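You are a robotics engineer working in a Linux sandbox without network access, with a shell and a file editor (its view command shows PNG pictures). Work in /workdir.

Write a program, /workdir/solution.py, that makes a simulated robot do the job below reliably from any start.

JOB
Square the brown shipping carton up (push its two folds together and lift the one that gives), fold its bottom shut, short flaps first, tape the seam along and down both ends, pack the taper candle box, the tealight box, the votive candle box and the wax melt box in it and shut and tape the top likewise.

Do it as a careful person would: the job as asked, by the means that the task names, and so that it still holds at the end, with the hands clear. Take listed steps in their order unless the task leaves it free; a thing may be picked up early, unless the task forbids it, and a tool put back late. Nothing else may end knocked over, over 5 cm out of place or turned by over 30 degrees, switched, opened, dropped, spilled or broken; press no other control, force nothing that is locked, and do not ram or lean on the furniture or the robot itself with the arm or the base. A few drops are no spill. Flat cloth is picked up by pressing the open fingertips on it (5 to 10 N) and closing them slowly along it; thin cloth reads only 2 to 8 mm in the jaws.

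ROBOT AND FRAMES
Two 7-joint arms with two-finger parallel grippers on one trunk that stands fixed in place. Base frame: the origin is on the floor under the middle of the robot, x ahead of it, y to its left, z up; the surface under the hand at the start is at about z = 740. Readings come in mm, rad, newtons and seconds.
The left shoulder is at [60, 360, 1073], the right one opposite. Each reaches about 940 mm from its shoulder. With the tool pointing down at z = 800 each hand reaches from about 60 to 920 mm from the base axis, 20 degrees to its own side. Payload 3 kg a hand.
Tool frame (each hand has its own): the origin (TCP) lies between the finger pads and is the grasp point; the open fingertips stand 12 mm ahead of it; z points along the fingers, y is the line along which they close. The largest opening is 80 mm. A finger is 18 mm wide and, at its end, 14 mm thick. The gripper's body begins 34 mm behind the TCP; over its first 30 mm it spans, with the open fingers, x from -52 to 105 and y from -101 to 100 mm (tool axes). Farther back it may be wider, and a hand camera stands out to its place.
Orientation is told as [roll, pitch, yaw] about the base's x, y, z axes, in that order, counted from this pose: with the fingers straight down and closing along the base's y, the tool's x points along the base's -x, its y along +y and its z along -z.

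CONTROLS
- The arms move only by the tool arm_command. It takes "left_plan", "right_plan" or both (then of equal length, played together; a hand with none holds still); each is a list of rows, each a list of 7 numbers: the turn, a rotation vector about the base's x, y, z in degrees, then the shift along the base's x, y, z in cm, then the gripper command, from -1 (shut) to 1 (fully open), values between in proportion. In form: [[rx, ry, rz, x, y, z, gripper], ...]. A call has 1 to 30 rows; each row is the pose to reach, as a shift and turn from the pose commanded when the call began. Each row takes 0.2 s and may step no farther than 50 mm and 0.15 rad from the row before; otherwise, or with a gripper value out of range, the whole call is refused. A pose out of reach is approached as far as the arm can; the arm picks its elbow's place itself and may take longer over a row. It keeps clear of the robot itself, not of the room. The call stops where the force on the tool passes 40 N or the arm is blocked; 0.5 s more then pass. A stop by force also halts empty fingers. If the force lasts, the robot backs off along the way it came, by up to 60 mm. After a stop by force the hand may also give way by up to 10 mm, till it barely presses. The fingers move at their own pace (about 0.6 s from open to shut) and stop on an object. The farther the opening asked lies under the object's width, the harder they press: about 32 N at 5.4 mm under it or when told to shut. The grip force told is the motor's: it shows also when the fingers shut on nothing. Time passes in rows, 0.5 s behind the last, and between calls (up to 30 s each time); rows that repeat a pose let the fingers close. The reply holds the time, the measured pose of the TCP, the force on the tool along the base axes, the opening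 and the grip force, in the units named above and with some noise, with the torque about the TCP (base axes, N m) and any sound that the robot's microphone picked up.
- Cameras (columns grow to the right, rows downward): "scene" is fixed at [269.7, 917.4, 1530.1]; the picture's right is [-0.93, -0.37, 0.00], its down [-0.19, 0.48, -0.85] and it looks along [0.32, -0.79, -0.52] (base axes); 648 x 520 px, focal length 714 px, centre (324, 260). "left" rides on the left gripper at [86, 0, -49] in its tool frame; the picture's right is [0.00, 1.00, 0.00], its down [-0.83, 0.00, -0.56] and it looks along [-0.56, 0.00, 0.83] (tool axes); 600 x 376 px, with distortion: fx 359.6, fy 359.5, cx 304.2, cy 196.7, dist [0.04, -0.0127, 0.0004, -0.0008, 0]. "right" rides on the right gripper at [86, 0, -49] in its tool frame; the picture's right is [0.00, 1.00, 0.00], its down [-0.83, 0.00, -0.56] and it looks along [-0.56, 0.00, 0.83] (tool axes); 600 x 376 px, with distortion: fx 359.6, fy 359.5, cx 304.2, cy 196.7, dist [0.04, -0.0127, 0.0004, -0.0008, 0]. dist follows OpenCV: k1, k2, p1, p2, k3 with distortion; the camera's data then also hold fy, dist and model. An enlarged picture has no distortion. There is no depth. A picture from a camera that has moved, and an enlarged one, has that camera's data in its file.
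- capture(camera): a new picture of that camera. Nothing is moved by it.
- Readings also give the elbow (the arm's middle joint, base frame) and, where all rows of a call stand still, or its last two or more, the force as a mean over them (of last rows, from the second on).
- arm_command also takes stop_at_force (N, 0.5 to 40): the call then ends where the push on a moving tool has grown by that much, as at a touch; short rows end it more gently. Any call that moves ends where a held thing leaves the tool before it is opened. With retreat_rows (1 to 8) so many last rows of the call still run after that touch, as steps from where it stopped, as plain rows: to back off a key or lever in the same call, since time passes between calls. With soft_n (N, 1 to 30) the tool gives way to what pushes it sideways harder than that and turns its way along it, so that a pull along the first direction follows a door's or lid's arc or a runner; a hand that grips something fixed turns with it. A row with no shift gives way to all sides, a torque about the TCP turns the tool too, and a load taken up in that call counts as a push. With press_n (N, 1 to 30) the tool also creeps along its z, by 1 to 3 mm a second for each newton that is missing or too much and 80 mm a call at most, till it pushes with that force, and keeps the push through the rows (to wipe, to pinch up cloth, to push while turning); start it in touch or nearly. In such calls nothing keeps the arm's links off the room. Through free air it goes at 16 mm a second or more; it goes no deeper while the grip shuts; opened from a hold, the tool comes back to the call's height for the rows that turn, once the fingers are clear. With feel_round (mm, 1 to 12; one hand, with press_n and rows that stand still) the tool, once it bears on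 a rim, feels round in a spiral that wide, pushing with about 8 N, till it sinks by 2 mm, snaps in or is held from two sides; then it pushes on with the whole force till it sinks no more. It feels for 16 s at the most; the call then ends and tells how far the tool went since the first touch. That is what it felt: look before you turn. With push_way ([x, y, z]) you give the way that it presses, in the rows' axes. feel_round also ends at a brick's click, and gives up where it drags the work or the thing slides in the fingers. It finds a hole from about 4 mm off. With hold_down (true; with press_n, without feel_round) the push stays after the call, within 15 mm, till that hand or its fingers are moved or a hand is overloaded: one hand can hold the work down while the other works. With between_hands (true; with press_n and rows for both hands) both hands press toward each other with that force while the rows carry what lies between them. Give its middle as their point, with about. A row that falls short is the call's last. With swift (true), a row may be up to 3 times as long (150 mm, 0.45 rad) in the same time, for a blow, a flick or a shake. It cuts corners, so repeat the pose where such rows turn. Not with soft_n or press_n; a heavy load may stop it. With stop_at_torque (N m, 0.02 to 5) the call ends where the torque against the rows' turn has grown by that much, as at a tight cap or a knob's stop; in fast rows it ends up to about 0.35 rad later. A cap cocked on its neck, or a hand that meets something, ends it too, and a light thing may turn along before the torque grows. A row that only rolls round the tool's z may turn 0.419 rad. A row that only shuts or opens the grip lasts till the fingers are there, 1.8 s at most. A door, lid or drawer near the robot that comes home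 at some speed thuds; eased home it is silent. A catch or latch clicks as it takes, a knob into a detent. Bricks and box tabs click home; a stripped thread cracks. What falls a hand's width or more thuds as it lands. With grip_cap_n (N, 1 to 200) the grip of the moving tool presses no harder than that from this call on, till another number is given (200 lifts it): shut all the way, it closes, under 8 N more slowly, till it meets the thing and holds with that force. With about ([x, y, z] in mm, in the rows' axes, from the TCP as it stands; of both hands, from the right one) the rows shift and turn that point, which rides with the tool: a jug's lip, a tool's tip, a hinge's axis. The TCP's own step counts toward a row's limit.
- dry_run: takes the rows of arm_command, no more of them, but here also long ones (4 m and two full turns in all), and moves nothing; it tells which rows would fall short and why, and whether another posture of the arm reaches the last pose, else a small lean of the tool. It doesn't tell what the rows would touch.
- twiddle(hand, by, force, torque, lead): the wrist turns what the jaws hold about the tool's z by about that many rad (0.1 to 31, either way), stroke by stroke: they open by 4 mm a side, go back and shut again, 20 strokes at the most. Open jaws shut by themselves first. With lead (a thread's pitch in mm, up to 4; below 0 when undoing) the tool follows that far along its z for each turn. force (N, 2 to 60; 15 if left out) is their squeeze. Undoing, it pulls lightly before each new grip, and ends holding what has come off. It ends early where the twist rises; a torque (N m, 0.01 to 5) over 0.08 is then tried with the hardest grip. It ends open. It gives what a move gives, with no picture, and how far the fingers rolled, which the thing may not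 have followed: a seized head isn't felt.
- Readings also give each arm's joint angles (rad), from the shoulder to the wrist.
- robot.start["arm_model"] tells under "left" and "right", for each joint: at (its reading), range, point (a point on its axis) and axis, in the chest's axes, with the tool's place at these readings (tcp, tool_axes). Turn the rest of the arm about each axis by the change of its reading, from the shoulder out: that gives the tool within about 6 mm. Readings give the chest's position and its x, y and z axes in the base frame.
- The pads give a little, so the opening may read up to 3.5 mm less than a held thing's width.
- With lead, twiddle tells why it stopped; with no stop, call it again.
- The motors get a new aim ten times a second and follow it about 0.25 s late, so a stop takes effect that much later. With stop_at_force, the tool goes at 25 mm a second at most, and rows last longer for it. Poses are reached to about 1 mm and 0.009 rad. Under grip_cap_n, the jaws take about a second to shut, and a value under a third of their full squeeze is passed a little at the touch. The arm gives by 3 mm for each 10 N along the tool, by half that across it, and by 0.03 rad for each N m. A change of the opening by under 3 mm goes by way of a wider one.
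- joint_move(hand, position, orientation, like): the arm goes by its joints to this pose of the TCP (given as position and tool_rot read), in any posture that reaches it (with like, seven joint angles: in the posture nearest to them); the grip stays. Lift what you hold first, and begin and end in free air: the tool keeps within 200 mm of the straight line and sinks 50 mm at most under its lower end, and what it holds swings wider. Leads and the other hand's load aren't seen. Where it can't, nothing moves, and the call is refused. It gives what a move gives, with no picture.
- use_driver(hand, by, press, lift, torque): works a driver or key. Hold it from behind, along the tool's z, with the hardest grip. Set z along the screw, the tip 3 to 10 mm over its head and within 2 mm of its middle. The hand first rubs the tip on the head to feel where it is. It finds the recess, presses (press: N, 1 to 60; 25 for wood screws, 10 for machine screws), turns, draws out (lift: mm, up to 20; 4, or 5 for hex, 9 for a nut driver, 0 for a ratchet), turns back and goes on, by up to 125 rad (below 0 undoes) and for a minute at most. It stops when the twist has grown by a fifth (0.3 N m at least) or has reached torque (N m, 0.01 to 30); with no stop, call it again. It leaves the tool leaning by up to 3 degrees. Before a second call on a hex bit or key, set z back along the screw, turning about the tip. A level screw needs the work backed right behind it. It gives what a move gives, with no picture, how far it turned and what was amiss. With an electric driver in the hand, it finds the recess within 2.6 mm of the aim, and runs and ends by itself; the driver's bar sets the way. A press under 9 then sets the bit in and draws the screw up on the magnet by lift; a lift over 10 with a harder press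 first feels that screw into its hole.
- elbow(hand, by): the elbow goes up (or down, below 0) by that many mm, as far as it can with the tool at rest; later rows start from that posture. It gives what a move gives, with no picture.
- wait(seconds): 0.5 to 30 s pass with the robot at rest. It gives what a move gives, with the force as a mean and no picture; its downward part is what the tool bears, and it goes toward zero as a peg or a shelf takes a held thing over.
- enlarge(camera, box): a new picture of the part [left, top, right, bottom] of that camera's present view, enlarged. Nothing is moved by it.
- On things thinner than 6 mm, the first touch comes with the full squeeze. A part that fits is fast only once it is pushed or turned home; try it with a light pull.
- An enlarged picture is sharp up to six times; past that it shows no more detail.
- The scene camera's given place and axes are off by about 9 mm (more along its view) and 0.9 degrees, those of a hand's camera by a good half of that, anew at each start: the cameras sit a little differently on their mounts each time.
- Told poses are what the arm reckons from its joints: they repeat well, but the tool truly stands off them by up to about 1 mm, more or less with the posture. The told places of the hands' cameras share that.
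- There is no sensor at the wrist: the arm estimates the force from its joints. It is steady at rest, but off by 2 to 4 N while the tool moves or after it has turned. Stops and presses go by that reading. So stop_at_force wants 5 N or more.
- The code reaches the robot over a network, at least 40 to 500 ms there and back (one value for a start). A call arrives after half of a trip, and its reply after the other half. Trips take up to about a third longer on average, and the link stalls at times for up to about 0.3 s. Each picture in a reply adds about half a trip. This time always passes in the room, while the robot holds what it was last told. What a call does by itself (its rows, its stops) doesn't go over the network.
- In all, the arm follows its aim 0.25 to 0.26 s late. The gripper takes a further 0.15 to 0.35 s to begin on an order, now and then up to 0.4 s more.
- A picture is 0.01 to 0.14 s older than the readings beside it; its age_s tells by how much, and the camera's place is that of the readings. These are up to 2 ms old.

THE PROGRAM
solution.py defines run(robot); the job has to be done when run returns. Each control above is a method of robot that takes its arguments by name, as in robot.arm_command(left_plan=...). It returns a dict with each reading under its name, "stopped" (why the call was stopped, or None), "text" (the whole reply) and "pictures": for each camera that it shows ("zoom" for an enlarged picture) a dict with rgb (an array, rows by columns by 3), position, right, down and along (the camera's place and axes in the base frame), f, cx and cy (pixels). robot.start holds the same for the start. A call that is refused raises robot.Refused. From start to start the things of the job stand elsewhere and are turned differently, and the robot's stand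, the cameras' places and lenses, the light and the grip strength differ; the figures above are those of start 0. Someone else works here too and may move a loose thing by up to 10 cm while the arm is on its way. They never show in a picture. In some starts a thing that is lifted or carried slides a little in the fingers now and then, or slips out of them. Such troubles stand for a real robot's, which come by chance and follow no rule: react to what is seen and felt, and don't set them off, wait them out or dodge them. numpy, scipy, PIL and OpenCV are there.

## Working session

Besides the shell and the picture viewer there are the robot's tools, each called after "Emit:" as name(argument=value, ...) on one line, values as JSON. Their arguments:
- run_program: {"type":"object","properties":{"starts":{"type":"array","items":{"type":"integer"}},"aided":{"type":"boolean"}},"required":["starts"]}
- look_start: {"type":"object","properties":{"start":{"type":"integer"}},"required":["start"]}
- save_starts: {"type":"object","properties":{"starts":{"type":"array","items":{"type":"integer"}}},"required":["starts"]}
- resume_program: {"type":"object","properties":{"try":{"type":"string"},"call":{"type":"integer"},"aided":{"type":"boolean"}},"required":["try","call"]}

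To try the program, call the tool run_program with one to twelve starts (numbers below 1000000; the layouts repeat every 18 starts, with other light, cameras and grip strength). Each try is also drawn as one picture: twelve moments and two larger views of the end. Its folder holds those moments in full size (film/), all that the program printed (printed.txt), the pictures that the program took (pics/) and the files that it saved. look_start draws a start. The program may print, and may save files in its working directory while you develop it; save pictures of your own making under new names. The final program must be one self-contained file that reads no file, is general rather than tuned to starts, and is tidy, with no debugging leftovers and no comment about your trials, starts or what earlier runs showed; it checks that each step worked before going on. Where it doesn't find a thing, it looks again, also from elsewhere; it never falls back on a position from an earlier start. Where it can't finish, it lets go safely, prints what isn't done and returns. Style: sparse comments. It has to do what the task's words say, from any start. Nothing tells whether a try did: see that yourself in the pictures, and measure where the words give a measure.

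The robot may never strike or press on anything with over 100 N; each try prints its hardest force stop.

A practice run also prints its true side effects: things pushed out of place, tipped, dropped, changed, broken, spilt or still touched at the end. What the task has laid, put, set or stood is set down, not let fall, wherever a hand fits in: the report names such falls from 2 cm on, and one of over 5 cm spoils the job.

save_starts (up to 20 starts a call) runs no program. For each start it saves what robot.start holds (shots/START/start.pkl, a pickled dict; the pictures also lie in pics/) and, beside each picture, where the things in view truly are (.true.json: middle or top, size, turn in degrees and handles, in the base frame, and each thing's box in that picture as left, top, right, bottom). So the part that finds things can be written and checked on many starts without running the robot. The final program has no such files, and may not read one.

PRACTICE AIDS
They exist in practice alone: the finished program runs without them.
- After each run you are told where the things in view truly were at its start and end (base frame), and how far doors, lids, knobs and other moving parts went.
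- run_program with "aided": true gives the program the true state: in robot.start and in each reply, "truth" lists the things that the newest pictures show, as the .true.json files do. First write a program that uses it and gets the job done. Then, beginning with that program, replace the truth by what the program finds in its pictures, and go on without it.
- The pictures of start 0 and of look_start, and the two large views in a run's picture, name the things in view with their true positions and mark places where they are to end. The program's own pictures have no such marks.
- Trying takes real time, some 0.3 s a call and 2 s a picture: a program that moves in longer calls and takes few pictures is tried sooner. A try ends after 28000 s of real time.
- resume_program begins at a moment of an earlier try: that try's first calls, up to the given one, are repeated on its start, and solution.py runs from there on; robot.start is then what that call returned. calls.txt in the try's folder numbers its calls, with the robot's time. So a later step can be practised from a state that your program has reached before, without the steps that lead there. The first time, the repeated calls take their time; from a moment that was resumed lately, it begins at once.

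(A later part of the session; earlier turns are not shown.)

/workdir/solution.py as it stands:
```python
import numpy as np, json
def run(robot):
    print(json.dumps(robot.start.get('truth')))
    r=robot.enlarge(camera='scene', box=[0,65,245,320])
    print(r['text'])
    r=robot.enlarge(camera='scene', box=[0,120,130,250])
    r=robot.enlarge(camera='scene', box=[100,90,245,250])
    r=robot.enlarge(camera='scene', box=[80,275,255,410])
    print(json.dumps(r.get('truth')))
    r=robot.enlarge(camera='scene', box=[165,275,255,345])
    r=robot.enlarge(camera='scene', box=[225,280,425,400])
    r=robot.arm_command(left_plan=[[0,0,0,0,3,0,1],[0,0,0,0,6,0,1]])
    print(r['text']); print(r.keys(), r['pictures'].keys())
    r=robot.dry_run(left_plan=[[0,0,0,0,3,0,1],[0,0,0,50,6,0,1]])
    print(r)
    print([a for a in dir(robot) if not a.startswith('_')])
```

```bash
cd /workdir; ls runs/002_start7 runs/002_start7/*/; cat runs/002_start7/calls.txt; cut -c1-400 runs/002_start7/printed.txt
```

```text
runs/002_start7:
calls.txt
film
film.png
pics
printed.txt
solution.py

runs/002_start7/film/:
00_0s.png
01_0s.png
02_0s.png
03_0s.png
04_0s.png
05_0s.png
06_3s.png
07_3s.png
08_3s.png
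09_3s.png
10_3s.png
11_3s.png

runs/002_start7/pics/:
000_left.json
000_left.png
000_right.json
000_right.png
000_scene.json
000_scene.png
001_zoom.json
001_zoom.png
002_zoom.json
002_zoom.png
003_zoom.json
003_zoom.png
004_zoom.json
004_zoom.png
005_zoom.json
005_zoom.png
006_zoom.json
006_zoom.png
1 0.1 s enlarge
2 0.4 s enlarge
3 0.7 s enlarge
4 1.0 s enlarge
5 1.3 s enlarge
6 1.6 s enlarge
7 2.9 s arm_command
8 3.0 s dry_run
[{"name": "brown shipping carton", "centre": [545.0, 81.0, 742.0], "size": [240.0, 101.0, 4.0], "yaw": -80.0, "tilt": 0, "foot_top_z": [740.0, 743.0]}, {"name": "taper candle box", "centre": [408.0, -386.0, 753.0], "size": [170.0, 48.0, 26.0], "yaw": 141.0, "tilt": 0, "foot_top_z": [740.0, 766.0]}, {"name": "brown shipping carton inside", "top": [501.0, 73.0, 828.0], "size": [228.0, 158.0], "yaw":
2.04 times; it has an f, cx and cy of its own
[{"name": "brown shipping carton", "centre": [545.0, 81.0, 742.0], "size": [240.0, 101.0, 4.0], "yaw": -80.0, "tilt": 0, "foot_top_z": [740.0, 743.0]}, {"name": "taper candle box", "centre": [408.0, -386.0, 753.0], "size": [170.0, 48.0, 26.0], "yaw": 141.0, "tilt": 0, "foot_top_z": [740.0, 766.0]}, {"name": "brown shipping carton inside", "top": [501.0, 73.0, 828.0], "size": [228.0, 158.0], "yaw":
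clock: 2.9
left_position: [671.0, 201.6, 1037.1]
left_tool_rot: [-0.002, -0.002, -0.002]
left_force: [-0.9, 0.0, -0.7]
left_moment: [-0.2, -0.03, 0.04]
left_grip_width: 80.1
left_gripper_force: 0.1
left_joint angles: [0.166, 0.279, 0.096, 1.789, -0.028, 1.073, 0.271]
left_elbow: [222.1, 325.0, 1353.8]
right_position: [503.1, -241.0, 1085.2]
right_tool_rot: [0.0, 0.0, 0.0]
right_force: [0.0, -0.3, -0.6]
right_moment: [0.04, 0.11, -0.08]
right_grip_width: 80.1
right_gripper_force: 0.0
right_joint angles: [0.108, -0.279, 0.145, 2.335, 0.045, 1.084, 0.227]
right_elbow: [50.1, -349.0, 1398.9]
left joints allow a turn about the tool's z of: [4.014, -1.92]
chest position: [-0.1, -0.2, 1073.0]
chest axes: [[1.0, 0.0, 0.0001], [0.0, 1.0, 0.0002], [-0.0001, -0.0002, 1.0]]
dict_keys(['stopped', 'text', 'clock', 'left_position', 'left_tool_rot', 'left_force', 'left_moment', 'left_grip_width', 'left_gripper_force', 'left_joint angles', 'left_elbow', 'right_position', 'right_tool_rot', 'right_force', 'right_moment', 'right_grip_width', 'right_gripper_force', 'right_joint angles', 'right_elbow', "left joints allow a turn about the tool's z of", 'chest position', 'chest 
{'stopped': None, 'text': 'left hand would fall short: row 2 (row 2: the arm is stretched; short by 334.0 mm and 0.0 rad; no clear posture reaches the last pose from here)', 'left hand would fall short': 'row 2 (row 2: the arm is stretched; short by 334.0 mm and 0.0 rad; no clear posture reaches the last pose from here)', 'truth': [{'name': 'brown shipping carton', 'centre': [545.0, 81.0, 742.0], 
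['Refused', 'start']
```

```bash
cd /workdir; cat > mont.py <<'EOF'
import sys
from PIL import Image, ImageDraw
def mont(files,out,cols=3,scale=1.0):
    ims=[Image.open(f).convert('RGB') for f in files]
    ims=[i.resize((int(i.width*scale),int(i.height*scale)),Image.LANCZOS) for i in ims]
    w=max(i.width for i in ims);h=max(i.height for i in ims)
    rows=(len(ims)+cols-1)//cols
    W=Image.new('RGB',(w*min(cols,len(ims)),h*rows))
    for j,i in enumerate(ims):
        ImageDraw.Draw(i).text((3,3),files[j].split('/')[-1],fill=(255,0,255))
        W.paste(i,(w*(j%cols),h*(j//cols)))
    W.save(out); print(W.size)
if __name__=='__main__':
    mont(sys.argv[3:],'/workdir/v/m.png',int(sys.argv[1]),float(sys.argv[2]))
EOF
python3 mont.py 3 1 runs/002_start7/pics/00[1-6]_zoom.png
```

```text
(1944, 1040)
```

View /workdir/v/m.png

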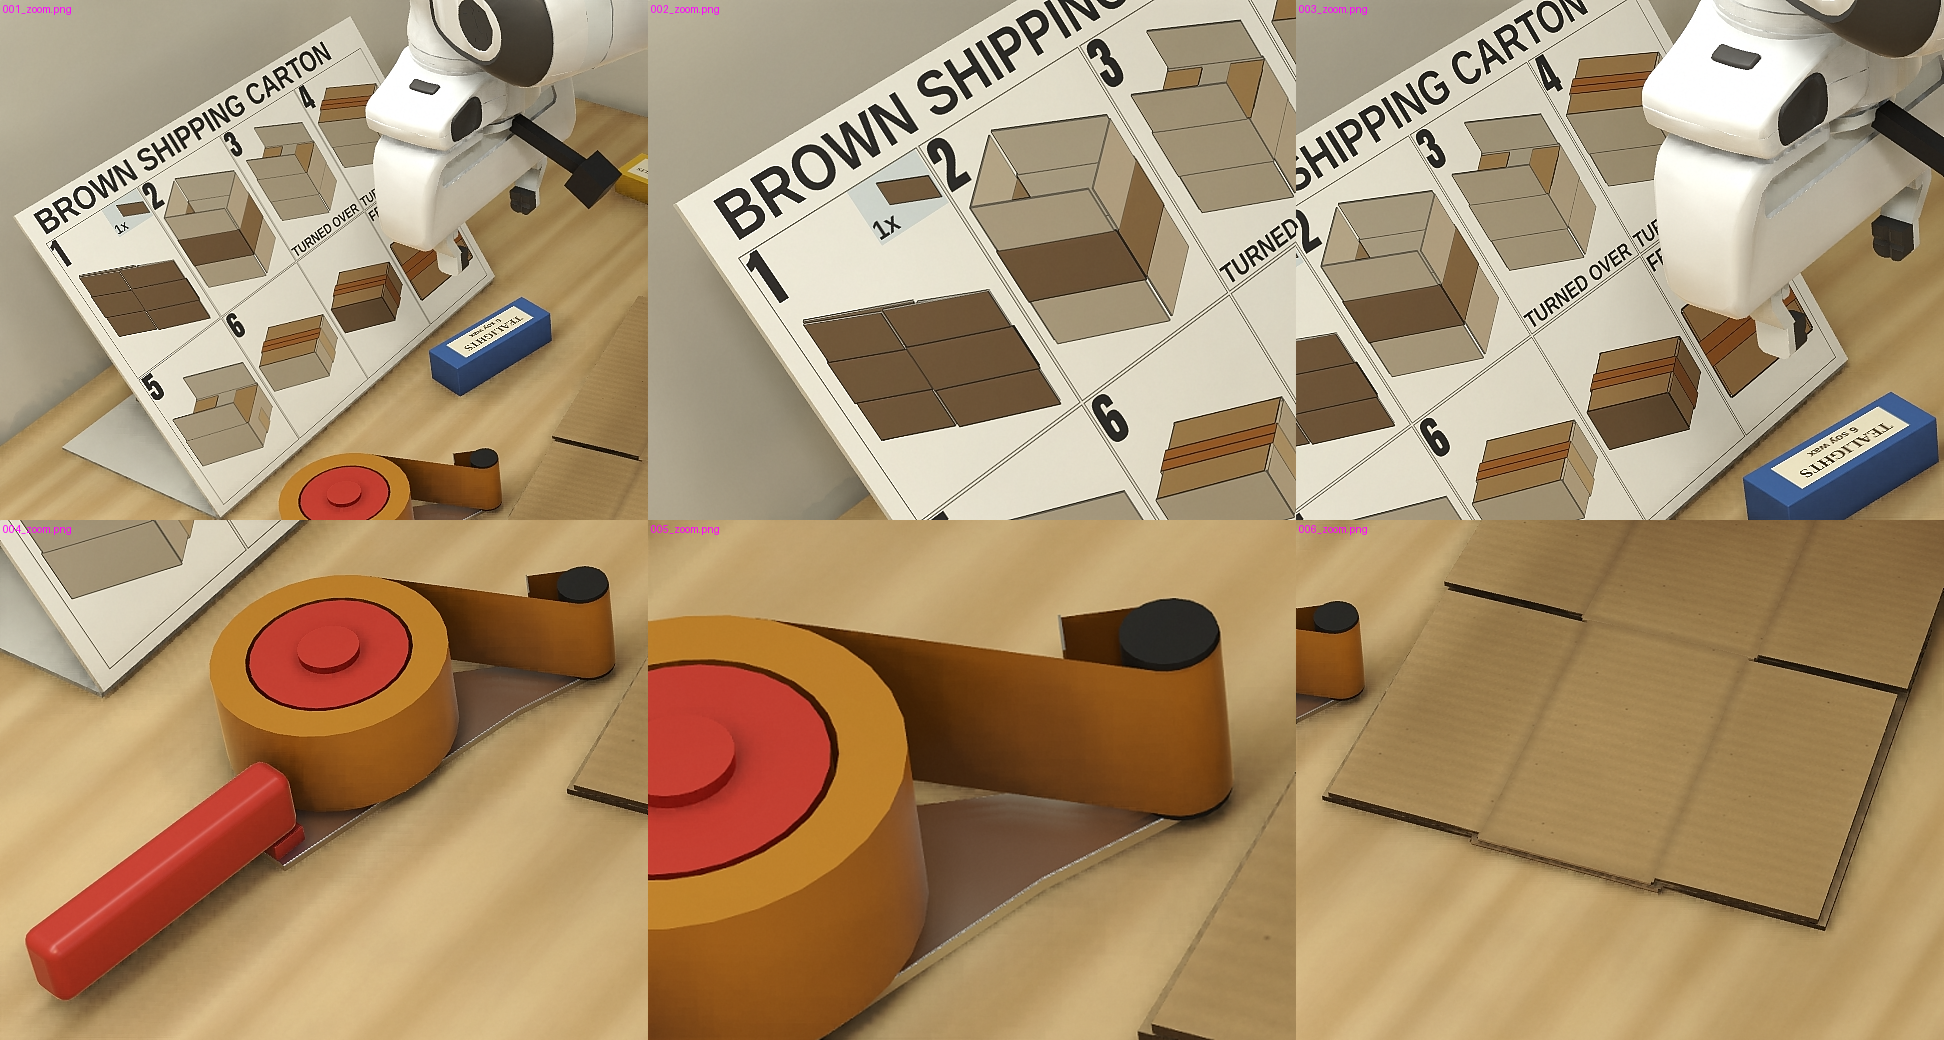

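View /workdir/runs/002_start7/film.png

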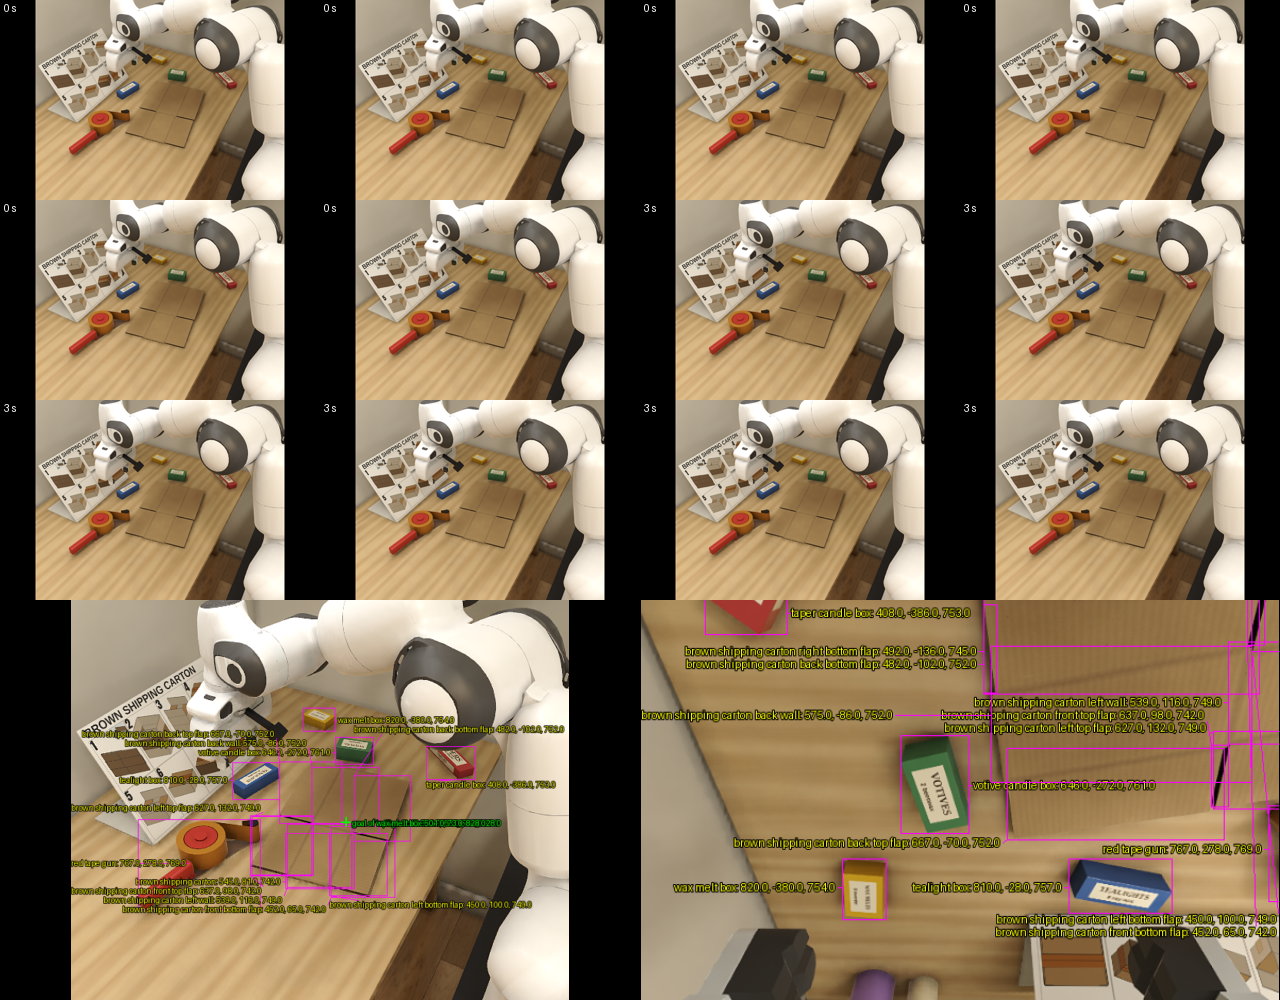

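```bash
cd /workdir; grep dict_keys runs/002_start7/printed.txt | cut -c380-; python3 -c "
import json
for i in [2,12,15]:
    T={}
    for c in ['scene','left','right']:
        for t in json.load(open(f'shots/{i}/pics/000_{c}.true.json'))['things']: T[t['name']]=t
    print(i)
    for n,t in T.items():
        if 'box' in n: continue
        print('   ',n.replace('brown shipping carton','C'),t.get('centre',t.get('top')),t.get('pivot'),t.get('now'),t.get('handles'))
"; python3 mont.py 3 0.8 shots/{9,10,11,12,13,14,15,16,17}/pics/000_scene.png
```

```text
st position', 'chest axes', 'truth', 'pictures']) dict_keys([])
2
    C [530.0, 55.0, 742.0] None None None
    C inside [485.0, 55.0, 828.0] None None None
    C left wall [530.0, 90.0, 749.0] [530.0, 5.0, 750.0] 2.0 None
    C left bottom flap [440.0, 90.0, 749.0] [483.0, 90.0, 749.0] 0.0 [[405.0, 63.0, 750.0]]
    C front bottom flap [436.0, 55.0, 742.0] [479.0, 55.0, 742.0] 0.0 [[401.0, 94.0, 742.0]]
    C left top flap [620.0, 90.0, 749.0] [577.0, 90.0, 749.0] 0.0 [[655.0, 90.0, 749.0]]
    C right wall [530.0, -150.0, 745.0] [530.0, -65.0, 743.0] 2.0 None
    C right top flap [620.0, -150.0, 745.0] [577.0, -150.0, 745.0] -0.0 [[655.0, -150.0, 745.0]]
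    C front top flap [624.0, 55.0, 742.0] [581.0, 55.0, 742.0] 0.0 [[659.0, 55.0, 742.0]]
    C back wall [530.0, -115.0, 752.0] [530.0, -235.0, 750.0] 178.0 None
    C back top flap [624.0, -115.0, 752.0] [581.0, -115.0, 752.0] 0.0 [[659.0, -115.0, 752.0]]
    C back bottom flap [436.0, -115.0, 752.0] [479.0, -115.0, 752.0] 0.0 [[401.0, -154.0, 752.0]]
12
    C inside [554.0, 181.0, 829.0] None None None
    C back bottom flap [606.0, 350.0, 752.0] [563.0, 351.0, 752.0] 0.0 [[642.0, 389.0, 752.0]]
    C back wall [512.0, 352.0, 752.0] [514.0, 472.0, 750.0] 178.0 None
    C back top flap [419.0, 353.0, 752.0] [462.0, 353.0, 752.0] 0.0 [[384.0, 354.0, 752.0]]
    red tape gun [754.0, 271.0, 769.0] None None [[721.0, 360.0, 769.0]]
    C front bottom flap [604.0, 180.0, 742.0] [560.0, 181.0, 742.0] -0.0 [[638.0, 141.0, 742.0]]
    C left bottom flap [599.0, 145.0, 749.0] [556.0, 146.0, 749.0] 0.0 [[634.0, 172.0, 750.0]]
    C left wall [509.0, 147.0, 749.0] [511.0, 232.0, 750.0] 2.0 None
    C front top flap [416.0, 183.0, 742.0] [459.0, 183.0, 742.0] -0.0 [[381.0, 184.0, 742.0]]
    C left top flap [419.0, 148.0, 749.0] [463.0, 147.0, 749.0] 0.0 [[385.0, 149.0, 749.0]]
15
    C inside [474.0, 183.0, 829.0] None None None
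    C right top flap [601.0, -27.0, 745.0] [557.0, -26.0, 745.0] -0.0 [[635.0, -29.0, 745.0]]
    C right wall [511.0, -24.0, 745.0] [514.0, 61.0, 743.0] 2.0 None
    C back top flap [606.0, 8.0, 752.0] [563.0, 9.0, 752.0] 0.0 [[641.0, 6.0, 752.0]]
    C back wall [512.0, 11.0, 752.0] [507.0, -109.0, 750.0] 178.0 None
    C left top flap [610.0, 213.0, 749.0] [567.0, 214.0, 749.0] 0.0 [[645.0, 211.0, 749.0]]
    C left wall [520.0, 216.0, 749.0] [517.0, 131.0, 750.0] 2.0 None
    red tape gun [725.0, 325.0, 769.0] None None [[685.0, 411.0, 769.0]]
    C front top flap [612.0, 177.0, 742.0] [569.0, 179.0, 742.0] -0.0 [[647.0, 176.0, 742.0]]
    C left bottom flap [430.0, 220.0, 749.0] [473.0, 218.0, 749.0] 0.0 [[394.0, 194.0, 750.0]]
    C back bottom flap [418.0, 15.0, 752.0] [461.0, 13.0, 752.0] 0.0 [[382.0, -23.0, 752.0]]
    C front bottom flap [425.0, 185.0, 742.0] [468.0, 183.0, 742.0] -0.0 [[392.0, 225.0, 742.0]]
(1554, 1248)
```

View /workdir/v/m.png

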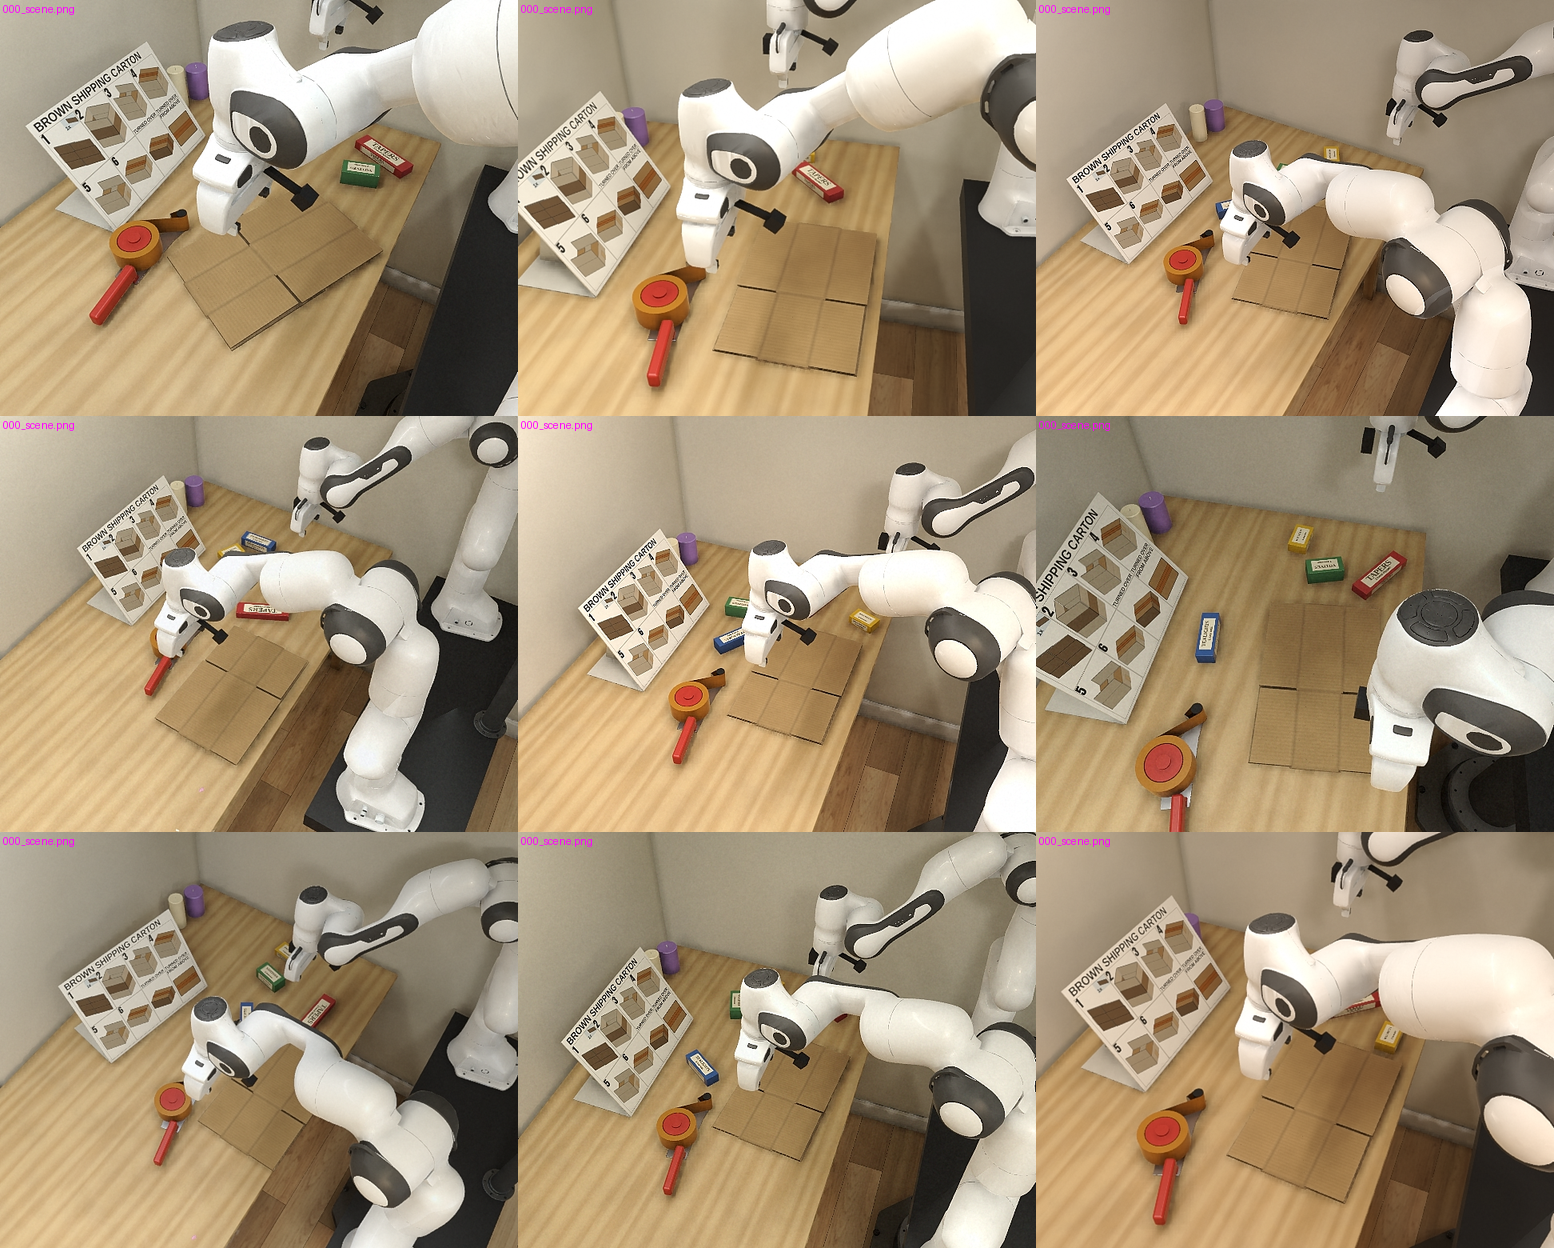

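```bash
cd /workdir; mkdir -p dev; cat > dev/lib0.py <<'EOF'
import numpy as np, json, cv2
from scipy.spatial.transform import Rotation as Rot
np.set_printoptions(precision=1, suppress=True, linewidth=200)
A=lambda *a: np.array(a,float)
X,Y,Z=np.eye(3)
R0=np.diag([-1.,1,-1])
def unit(v): v=np.asarray(v,float); return v/np.linalg.norm(v)
def rot(ax,deg): return Rot.from_rotvec(unit(ax)*np.radians(deg)).as_matrix()
def frame(z,x):
    z=unit(z); x=np.asarray(x,float); x=unit(x-z*(x@z)); return np.column_stack([x,np.cross(z,x),z])
def down(yaw=0): return rot(Z,yaw)@R0
def ang(Ra,Rb): return np.linalg.norm(Rot.from_matrix(Rb@Ra.T).as_rotvec())
def mix(a,b,t):
    return (a[0]+(b[0]-a[0])*t, Rot.from_rotvec(Rot.from_matrix(b[1]@a[1].T).as_rotvec()*t).as_matrix()@a[1])
L,R='left','right'
class Bot:
    def __init__(s,robot):
        s.r=robot; s.last=robot.start; s.cmd={}; s.g={}; s.T={}
        for h in (L,R):
            s.sync(h)
            s.g[h]=0 if s.last[h+'_gripper_force']>5 else s.last[h+'_grip_width']
        s.note(robot.start)
    def note(s,rep):
        if 'left_position' in rep: s.last=rep
        s.now={t['name'].replace('brown shipping carton','C'):t for t in rep.get('truth') or []}
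        s.T.update(s.now)
        return rep
    def pose(s,h):
        return (np.array(s.last[h+'_position'],float), Rot.from_euler('xyz',s.last[h+'_tool_rot']).as_matrix()@R0)
    def sync(s,h): s.cmd[h]=s.pose(h)
    def F(s,h): return np.array(s.last[h+'_force'])
    def play(s,rows,**kw):
        n=len(next(iter(rows.values())))
        for i in range(0,n,30):
            args={}
            for h,rs in rows.items():
                p0,Q0=s.cmd[h]
                args[h+'_plan']=[[*map(float,np.degrees(Rot.from_matrix(r[1]@Q0.T).as_rotvec())),*map(float,(r[0]-p0)/10),float(np.clip((r[2] if len(r)>2 else s.g[h])/40-1,-1,1))] for r in rs[i:i+30]]
            rep=s.note(s.r.arm_command(**args,**kw))
            extra=[l for l in rep['text'].split('\n') if not l.startswith(('clock','left_','right_','chest')) and 'joints allow' not in l]
            if extra: print('   !!',extra)
            for h,rs in rows.items():
                e=rs[i:i+30][-1]
                if len(e)>2: s.g[h]=e[2]
                s.cmd[h]=(np.array(e[0]),e[1])
                m=s.pose(h)
                if rep['stopped'] or 'press_n' in kw or 'soft_n' in kw: s.sync(h)
                elif np.linalg.norm(m[0]-e[0])>3+0.35*np.linalg.norm(s.F(h)) or ang(m[1],e[1])>0.1:
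                    print('   off',h,m[0]-e[0],round(ang(m[1],e[1]),3)); s.sync(h)
            if rep['stopped']: return rep
        return rep
    def go(s,l=None,r=None,v=40,w=0.13,**kw):
        W={h:(x if isinstance(x,list) else [x]) for h,x in ((L,l),(R,r)) if x is not None}
        rows={h:[] for h in W}; cur={h:s.cmd[h] for h in W}
        for k in range(max(map(len,W.values()))):
            t={}
            for h in W:
                x=W[h][min(k,len(W[h])-1)]
                t[h]=(np.array(x[0],float),x[1]) if isinstance(x,tuple) else (np.array(x,float),cur[h][1])
            n=max(1,*[int(np.ceil(max(np.linalg.norm(t[h][0]-cur[h][0])/v,ang(t[h][1],cur[h][1])/w))) for h in W])
            for h in W: rows[h]+=[mix(cur[h],t[h],(j+1)/n) for j in range(n)]
            cur=t
        return s.play(rows,**kw)
    def go1(s,h,x,**kw): return s.go(**{h[0]:x},**kw)
    def by(s,h,d,**kw): return s.go1(h,s.cmd[h][0]+np.array(d,float),**kw)
    def grip(s,l=None,r=None,n=2,**kw):
        return s.play({h:[(*s.cmd[h],g)]*n for h,g in ((L,l),(R,r)) if g is not None},**kw)
    def jm(s,h,p,Q,like=None):
        kw={} if like is None else dict(like=[float(x) for x in like])
        rep=s.note(s.r.joint_move(hand=h,position=[float(x) for x in p],orientation=[float(x) for x in Rot.from_matrix(Q@R0.T).as_euler('xyz')],**kw))
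        s.sync(h); return rep
    def pic(s,c): return s.note(s.r.capture(camera=c))['pictures'][c]
    def zoom(s,c,box): return s.note(s.r.enlarge(camera=c,box=[int(b) for b in box]))['pictures']['zoom']
    def wait(s,t): return s.note(s.r.wait(seconds=t))
    def cam(s,c):
        if c=='scene':
            if not hasattr(s,'sc'): s.sc=s.r.start['pictures'].get('scene') or s.pic('scene')
            return s.sc
        p,Q=s.pose(c)
        return dict(position=p+Q@A(86,0,-49),right=Q@Y,down=Q@A(-.828,0,-.561),along=Q@A(-.561,0,.828),f=360,cx=300,cy=190)
    def look(s,p,rad,c='scene'):
        k=s.cam(c); d=np.array(p)-k['position']; z=d@k['along']
        u,v=k['cx']+k['f']*(d@k['right'])/z,k['cy']+k['f']*(d@k['down'])/z; r=k['f']*rad/z
        W,H=(648,520) if c=='scene' else (600,376)
        try: return s.zoom(c,[max(0,u-r*W/H),max(0,v-r),min(W,u+r*W/H),min(H,v+r)])
        except s.r.Refused as e: print('zoom refused',e)
    def say(s,tag,hs=(L,R)):
        o=f"{tag} t={s.last['clock']:.0f}"
        for h in hs: o+=f" | {h[0]} {s.pose(h)[0]} F{s.F(h)} w{s.last[h+'_grip_width']:.1f}"
        print(o)
    def st(s,tag=''):
        o=[]
        for n,t in sorted(s.now.items()):
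            if 'now' in t: o.append(''.join(w[0] if w!='back' else 'k' for w in n.split()[1:3])+f"={t['now']:.0f}")
            elif n in('C','red tape gun'): o.append(f"{n[-3:]}{[int(x) for x in t['centre']]}y{t['yaw']:.0f}t{t['tilt']:.0f}")
            elif n=='C inside': o.append(f"in{[int(x) for x in t['top']]}y{t['yaw']:.0f}")
            elif 'box' not in n and 'leaflet' not in n: o.append(str(t))
        print('  ',tag,' '.join(o))
EOF
cat > b <<'EOF'
#!/bin/bash
cat /workdir/dev/lib0.py "$@" > /workdir/solution.py; python3 -m py_compile /workdir/solution.py
EOF
chmod +x b
cat > dev/e1.py <<'EOF'
def run(robot):
    b=Bot(robot)
    c=A(530,105,740); u=-Y; 
    # pictures of the hand and the gun
    b.go(l=(A(620,270,1000),rot(Y,20)@down(0)),r=(A(560,-250,1000),down(0)))
    b.pic(L); b.st()
    b.go(l=(A(700,230,930),rot(Y,34)@down(0)))
    b.pic(L); b.look(A(790,150,790),60,L)
    b.go(l=(A(500,330,960),down(27)),r=(A(560,-250,1000),down(0)))
    b.look(A(500,330,1050),130)
    b.go(l=(A(500,330,960),down(117)))
    b.look(A(500,330,1050),130)
    b.go(l=(A(500,330,960),down(-63)))
    b.look(A(500,330,1050),130)
    QL=frame(rot(X,-35)@-Z,Y); QR=frame(rot(X,20)@-Z,-Y)
    print(QL[:,2],QR[:,2])
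    b.grip(50,50)
    tl=c-u*135+Z*7; tr=c+u*305+Z*5
    pl=tl-12*QL[:,2]; pr=tr-12*QR[:,2]
    b.go(l=(pl+Z*100,QL),r=(pr+Z*100,QR)); b.say('above')
    print(b.last['text'])
    b.go(l=pl,r=pr,v=15); b.say('down')
    b.pic('scene'); b.st()
    b.go(l=pl+u*7,r=pr-u*7,v=2); b.say('touch'); b.st()
    b.go(r=pr-u*10,v=2); b.say('press'); b.st()
    for a in (5,10,15,20,30,45,60,75,90):
        t=np.radians(a)
        b.go(r=pr-u*10+170*(u*(np.cos(t)-1)+Z*(np.sin(t)-0.035)),v=6); b.say(a); b.st()
        if a in(20,60,90): b.look(c+Z*80,250)
EOF
./b dev/e1.py
```

```text
(no output)
```

Emit:
run_program(starts=[4], aided=true)

```text
start 4: the program ran to its end; ended at 41 s after 29 calls; force stops 0; side effects: none; picture: runs/003_start4/film.png
truly, at the start (base frame, mm): brown shipping carton middle [530.0, 105.0, 742.0], turned -90.0 degrees; taper candle box middle [564.0, -319.0, 753.0], turned 118.0 degrees; brown shipping carton inside top [485.0, 105.0, 828.0], turned -90.0 degrees; tealight box middle [818.0, -17.0, 757.0], turned 93.0 degrees; votive candle box middle [725.0, -66.0, 761.0], turned -173.0 degrees; wax melt box middle [702.0, -293.0, 754.0], turned 58.0 degrees; brown shipping carton left wall middle [530.0, 140.0, 749.0], turned to 2.0 degrees (shut 90.0, open 0.0); brown shipping carton left bottom flap middle [440.0, 140.0, 749.0], turned to 0.0 degrees (shut 90.0, open 0.0); brown shipping carton front bottom flap middle [436.0, 105.0, 742.0], turned to 0.0 degrees (shut 90.0, open 0.0); brown shipping carton left top flap middle [620.0, 140.0, 749.0], turned to 0.0 degrees (shut 90.0, open 0.0); brown shipping carton front top flap middle [624.0, 105.0, 742.0], turned to 0.0 degrees (shut 90.0, open 0.0);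 brown shipping carton back wall middle [530.0, -65.0, 752.0], turned to 178.0 degrees (shut 90.0, open 0.0); brown shipping carton back bottom flap middle [436.0, -65.0, 752.0], turned to 0.0 degrees (shut 90.0, open 0.0); red tape gun middle [754.0, 271.0, 769.0], turned -80.0 degrees; brown shipping carton back top flap middle [624.0, -65.0, 752.0], turned to 0.0 degrees (shut 90.0, open 0.0); brown shipping carton right top flap middle [620.0, -100.0, 745.0], turned to -0.0 degrees (shut 90.0, open 0.0)
truly, at the end (base frame, mm): brown shipping carton middle [530.0, 108.0, 742.0], turned -90.0 degrees; taper candle box middle [564.0, -319.0, 753.0], turned 118.0 degrees; brown shipping carton inside top [485.0, 108.0, 828.0], turned -90.0 degrees; tealight box middle [818.0, -17.0, 757.0], turned 93.0 degrees; wax melt box middle [702.0, -293.0, 754.0], turned 58.0 degrees; brown shipping carton left wall middle [530.0, 143.0, 749.0], turned to 2.0 degrees (shut 90.0, open 0.0); brown shipping carton left top flap middle [620.0, 143.0, 749.0], turned to 0.0 degrees (shut 90.0, open 0.0); brown shipping carton left bottom flap middle [440.0, 143.0, 749.0], turned to 0.0 degrees (shut 90.0, open 0.0); brown shipping carton front top flap middle [624.0, 108.0, 742.0], turned to 0.0 degrees (shut 90.0, open 0.0); brown shipping carton front bottom flap middle [436.0, 108.0, 742.0], turned to 0.0 degrees (shut 90.0, open 0.0); brown shipping carton back wall middle [530.0, -62.0, 752.0], turned to 178.0 degrees (shut 90.0, open 0.0); brown shipping carton back bottom flap middle [436.0, -62.0, 752.0], turned to 0.0 degrees (shut 90.0, open 0.0); brown shipping carton back top flap middle [624.0, -62.0, 752.0], turned to 0.0 degrees (shut 90.0, open 0.0); red tape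 gun middle [754.0, 271.0, 769.0], turned -80.0 degrees
truly, parts that move: brown shipping carton left wall turns from 90 (shut) to 0 (open) degrees: 2 at the start, 2 to 2 on the way, 2 at the end; brown shipping carton left bottom flap turns from 90 (shut) to 0 (open) degrees: 0 at the start, 0 to 0 on the way, 0 at the end; brown shipping carton front bottom flap turns from 90 (shut) to 0 (open) degrees: 0 at the start, 0 to 0 on the way, 0 at the end; brown shipping carton left top flap turns from 90 (shut) to 0 (open) degrees: 0 at the start, 0 to 0 on the way, 0 at the end; brown shipping carton front top flap turns from 90 (shut) to 0 (open) degrees: 0 at the start, 0 to 0 on the way, 0 at the end; brown shipping carton back wall turns from 90 (shut) to 0 (open) degrees: 178 at the start, 178 to 178 on the way, 178 at the end; brown shipping carton back bottom flap turns from 90 (shut) to 0 (open) degrees: 0 at the start, 0 to 0 on the way, 0 at the end; brown shipping carton back top flap turns from 90 (shut) to 0 (open) degrees: 0 at the start, 0 to 0 on the way, 0 at the end
[530.6 240.  757.2] F[-1.   2.1  0.4] w50.0 | r [ 530.  -197.2  756.7] F[-0.5 -2.8 -2.4] w50.0
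    C[530, 105, 742]y-90t0 kb=0 kt=0 kw=178 fb=0 ft=0 in[485, 105, 828]y-90 lb=0 lt=0 lw=2 rt=-0 gun[754, 271, 769]y-80t0
press t=25 | l [530.6 240.2 757.1] F[-0.7  2.   0.6] w50.0 | r [ 529.8 -193.8  756.7] F[-0.7 -1.7 -3. ] w50.0
    C[530, 108, 742]y-90t0 kb=0 kt=0 kw=178 fb=0 ft=0 in[485, 108, 828]y-90 lb=0 lt=0 lw=2 rt=-0 gun[754, 271, 769]y-80t0
5 t=26 | l [530.7 240.1 757.1] F[-1.2  1.7  1.2] w50.0 | r [ 529.6 -193.9  764.8] F[-0.4 -0.8 -4.3] w50.0
    C[530, 108, 742]y-90t0 kb=0 kt=0 kw=178 fb=0 ft=0 in[485, 108, 828]y-90 lb=0 lt=0 lw=2 rt=-0 gun[754, 271, 769]y-80t0
10 t=27 | l [530.7 240.1 757.1] F[-1.5  2.1  0.4] w50.0 | r [ 529.4 -191.7  779.5] F[-0.8 -2.2 -4.3] w50.0
    C[530, 108, 742]y-90t0 kb=0 kt=0 kw=178 fb=0 ft=0 in[485, 108, 828]y-90 lb=0 lt=0 lw=2 rt=-0 gun[754, 271, 769]y-80t0
15 t=28 | l [530.6 240.2 757.1] F[-0.8  2.4  0.4] w50.0 | r [ 529.7 -188.2  794.4] F[-0.7 -2.4 -3. ] w50.0
    C[530, 108, 742]y-90t0 kb=0 kt=0 kw=178 fb=0 ft=0 in[485, 108, 828]y-90 lb=0 lt=0 lw=2 rt=-0 gun[754, 271, 769]y-80t0
20 t=30 | l [530.6 240.2 757.1] F[-0.6  2.3  0.7] w50.0 | r [ 530.1 -184.   808.2] F[-0.6 -1.  -2.6] w50.0
    C[530, 108, 742]y-90t0 kb=0 kt=0 kw=178 fb=0 ft=0 in[485, 108, 828]y-90 lb=0 lt=0 lw=2 rt=-0 gun[754, 271, 769]y-80t0
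30 t=31 | l [530.6 240.1 757.1] F[-0.3  2.5  1. ] w50.0 | r [ 529.9 -171.3  835. ] F[-1.  -2.2 -2.7] w50.0
    C[530, 108, 742]y-90t0 kb=0 kt=0 kw=178 fb=0 ft=0 in[485, 108, 828]y-90 lb=0 lt=0 lw=2 rt=-0 gun[754, 271, 769]y-80t0
45 t=34 | l [530.6 240.1 757.2] F[-0.6  1.9 -0.3] w50.0 | r [ 530.1 -144.1  870.6] F[-0.6 -2.5 -3.4] w50.0
    C[530, 108, 742]y-90t0 kb=0 kt=0 kw=178 fb=0 ft=0 in[485, 108, 828]y-90 lb=0 lt=0 lw=2 rt=-0 gun[754, 271, 769]y-80t0
60 t=36 | l [530.6 240.2 757.1] F[-0.3  1.2 -0.6] w50.0 | r [ 529.6 -109.1  898.1] F[ 0. -2. -3.] w50.0
    C[530, 108, 742]y-90t0 kb=0 kt=0 kw=178 fb=0 ft=0 in[485, 108, 828]y-90 lb=0 lt=0 lw=2 rt=-0 gun[754, 271, 769]y-80t0
75 t=38 | l [530.6 240.2 757.1] F[-0.1  2.4 -0.2] w50.0 | r [530.  -68.2 914.6] F[-0.4 -2.4 -2.9] w50.0
    C[530, 108, 742]y-90t0 kb=0 kt=0 kw=178 fb=0 ft=0 in[485, 108, 828]y-90 lb=0 lt=0 lw=2 rt=-0 gun[754, 271, 769]y-80t0
90 t=41 | l [530.6 240.1 757.1] F[-0.4  2.  -0.4] w50.0 | r [530.  -23.8 920.4] F[ 0.  -1.2 -2.1] w50.0
    C[530, 108, 742]y-90t0 kb=0 kt=0 kw=178 fb=0 ft=0 in[485, 108, 828]y-90 lb=0 lt=0 lw=2 rt=-0 gun[754, 271, 769]y-80t0
```

```bash
cd /workdir; head -c 2500 runs/003_start4/printed.txt | grep -v "^left_\|^right_\|^chest"; ls runs/003_start4/pics/*.png | tr '\n' ' '; python3 mont.py 3 1 runs/003_start4/pics/00[1-6]*.png
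```

```text
    C[530, 105, 742]y-90t0 kb=0 kt=0 kw=178 fb=0 ft=0 in[485, 105, 828]y-90 lb=0 lt=0 lw=2 rt=-0 gun[754, 271, 769]y-80t0
[ 0.  -0.6 -0.8] [ 0.   0.3 -0.9]
above t=20 | l [530.6 247.4 857.4] F[-0.5  2.1 -0.3] w50.0 | r [ 530.  -204.   856.5] F[-1.  -1.8 -1.2] w50.0
clock: 19.9
left joints allow a turn about the tool's z of: [1.222, -4.363]
right joints allow a turn about the tool's z of: [4.014, -2.967]
down t=22 | l [530.3 247.4 756.8] F[-1.   1.8 -0.8] w50.0 | r [ 530.4 -203.9  756.3] F[ 0.1 -1.3 -1. ] w50.0
    C[530, 105, 742]y-90t0 kb=0 kt=0 kw=178 fb=0 ft=0 in[485, 105, 828]y-90 lb=0 lt=0 lw=2 rt=-0 gun[754, 271, 769]y-80t0
touch t=24 | l [530.6 240.  757.2] F[-1.   2.1  0.4] w50.0 | r [ 530.  -197.2  756.7] F[-0.5 -2.8 -2.4] w50.0
    C[530, 105, 742]y-90t0 kb=0 kt=0 kw=178 fb=0 ft=0 in[485, 105, 828]y-90 lb=0 lt=0 lw=2 rt=-0 gun[754, 271, 769]y-80t0
press t=25 | l [530.6 240.2 757.1] F[-0.7  2.   0.6] w50.0 | r [ 529.8 -193.8  756.7] F[-0.7 -1.7 -3. ] w50.0
    C[530, 108, 742]y-90t0 kb=0 kt=0 kw=178 fb=0 ft=0 in[485, 108, 828]y-90 lb=0 lt=0 lw=2 rt=-0 gun[754, 271, 769]y-80t0
5 t=26 | l [530.7 240.1 757.1] F[-1.2  1.7  1.2] w50.0 | r [ 529.6 -193.9  764.8] F[-0.4 -0.8 -4.3] w50.0
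    C[530, 108, 742]y-90t0 kb=0 kt=0 kw=178 fb=0 ft=0 in[485, 108, 828]y-90 lb=0 lt=0 lw=2 rt=-0 gun[754, 271, 769]y-80t0
10 t=27 | l [530.7 240.1 757.1] F[-1.5  2.1  0.4] w50.0 | r [ 529.4 -191.7  779.5] F[-0.8 -2.2 -4.3] w50.0
    C[530, 108, 742]y-90t0 kb=0 kt=0 kw=178 fb=0 ft=0 in[485, 108, 828]y-90 lb=0 lt=0 lw=2 rt=-0 gun[754, 271, 769]y-80t0
15 t=28 | l [530.6 240.2 757.1] F[-0.8  2.4  0.4] w50.0 | r [ 529.7 -188.2  794.4] F[-0.7 -2.4 -3. ] w50.0
    C[530, 108, 742]y-90t0 kb=0 kt=0 kw=178 fb=0 ft=0 in[485, 108, 828]y-90 lb=0 lt=0 lw=2 rt=-0 gun[754, 271, 769]y-80t0
20 t=30 | l [530.6
runs/003_start4/pics/000_left.png runs/003_start4/pics/000_right.png runs/003_start4/pics/000_scene.png runs/003_start4/pics/002_left.png runs/003_start4/pics/004_left.png runs/003_start4/pics/005_zoom.png runs/003_start4/pics/008_zoom.png runs/003_start4/pics/010_zoom.png runs/003_start4/pics/013_zoom.png runs/003_start4/pics/018_scene.png runs/003_start4/pics/026_zoom.png runs/003_start4/pics/031_zoom.png runs/003_start4/pics/035_zoom.png (1800, 377)
```

View /workdir/v/m.png

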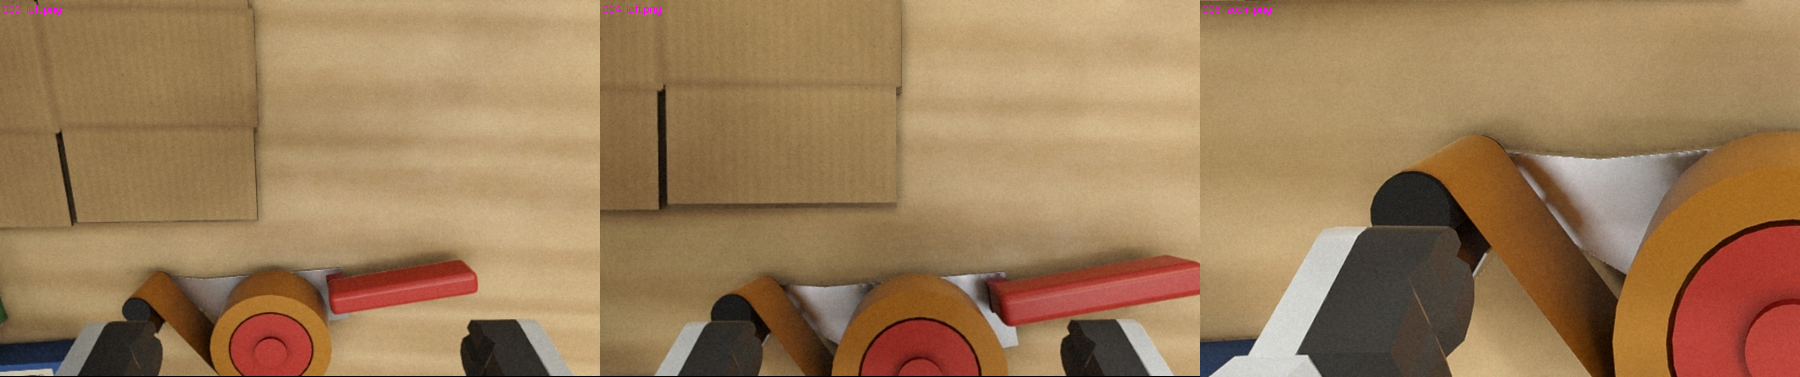

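```bash
cd /workdir; python3 mont.py 2 1 runs/003_start4/pics/0{08,10,13,26}*.png
```

```text
(1296, 1040)
```

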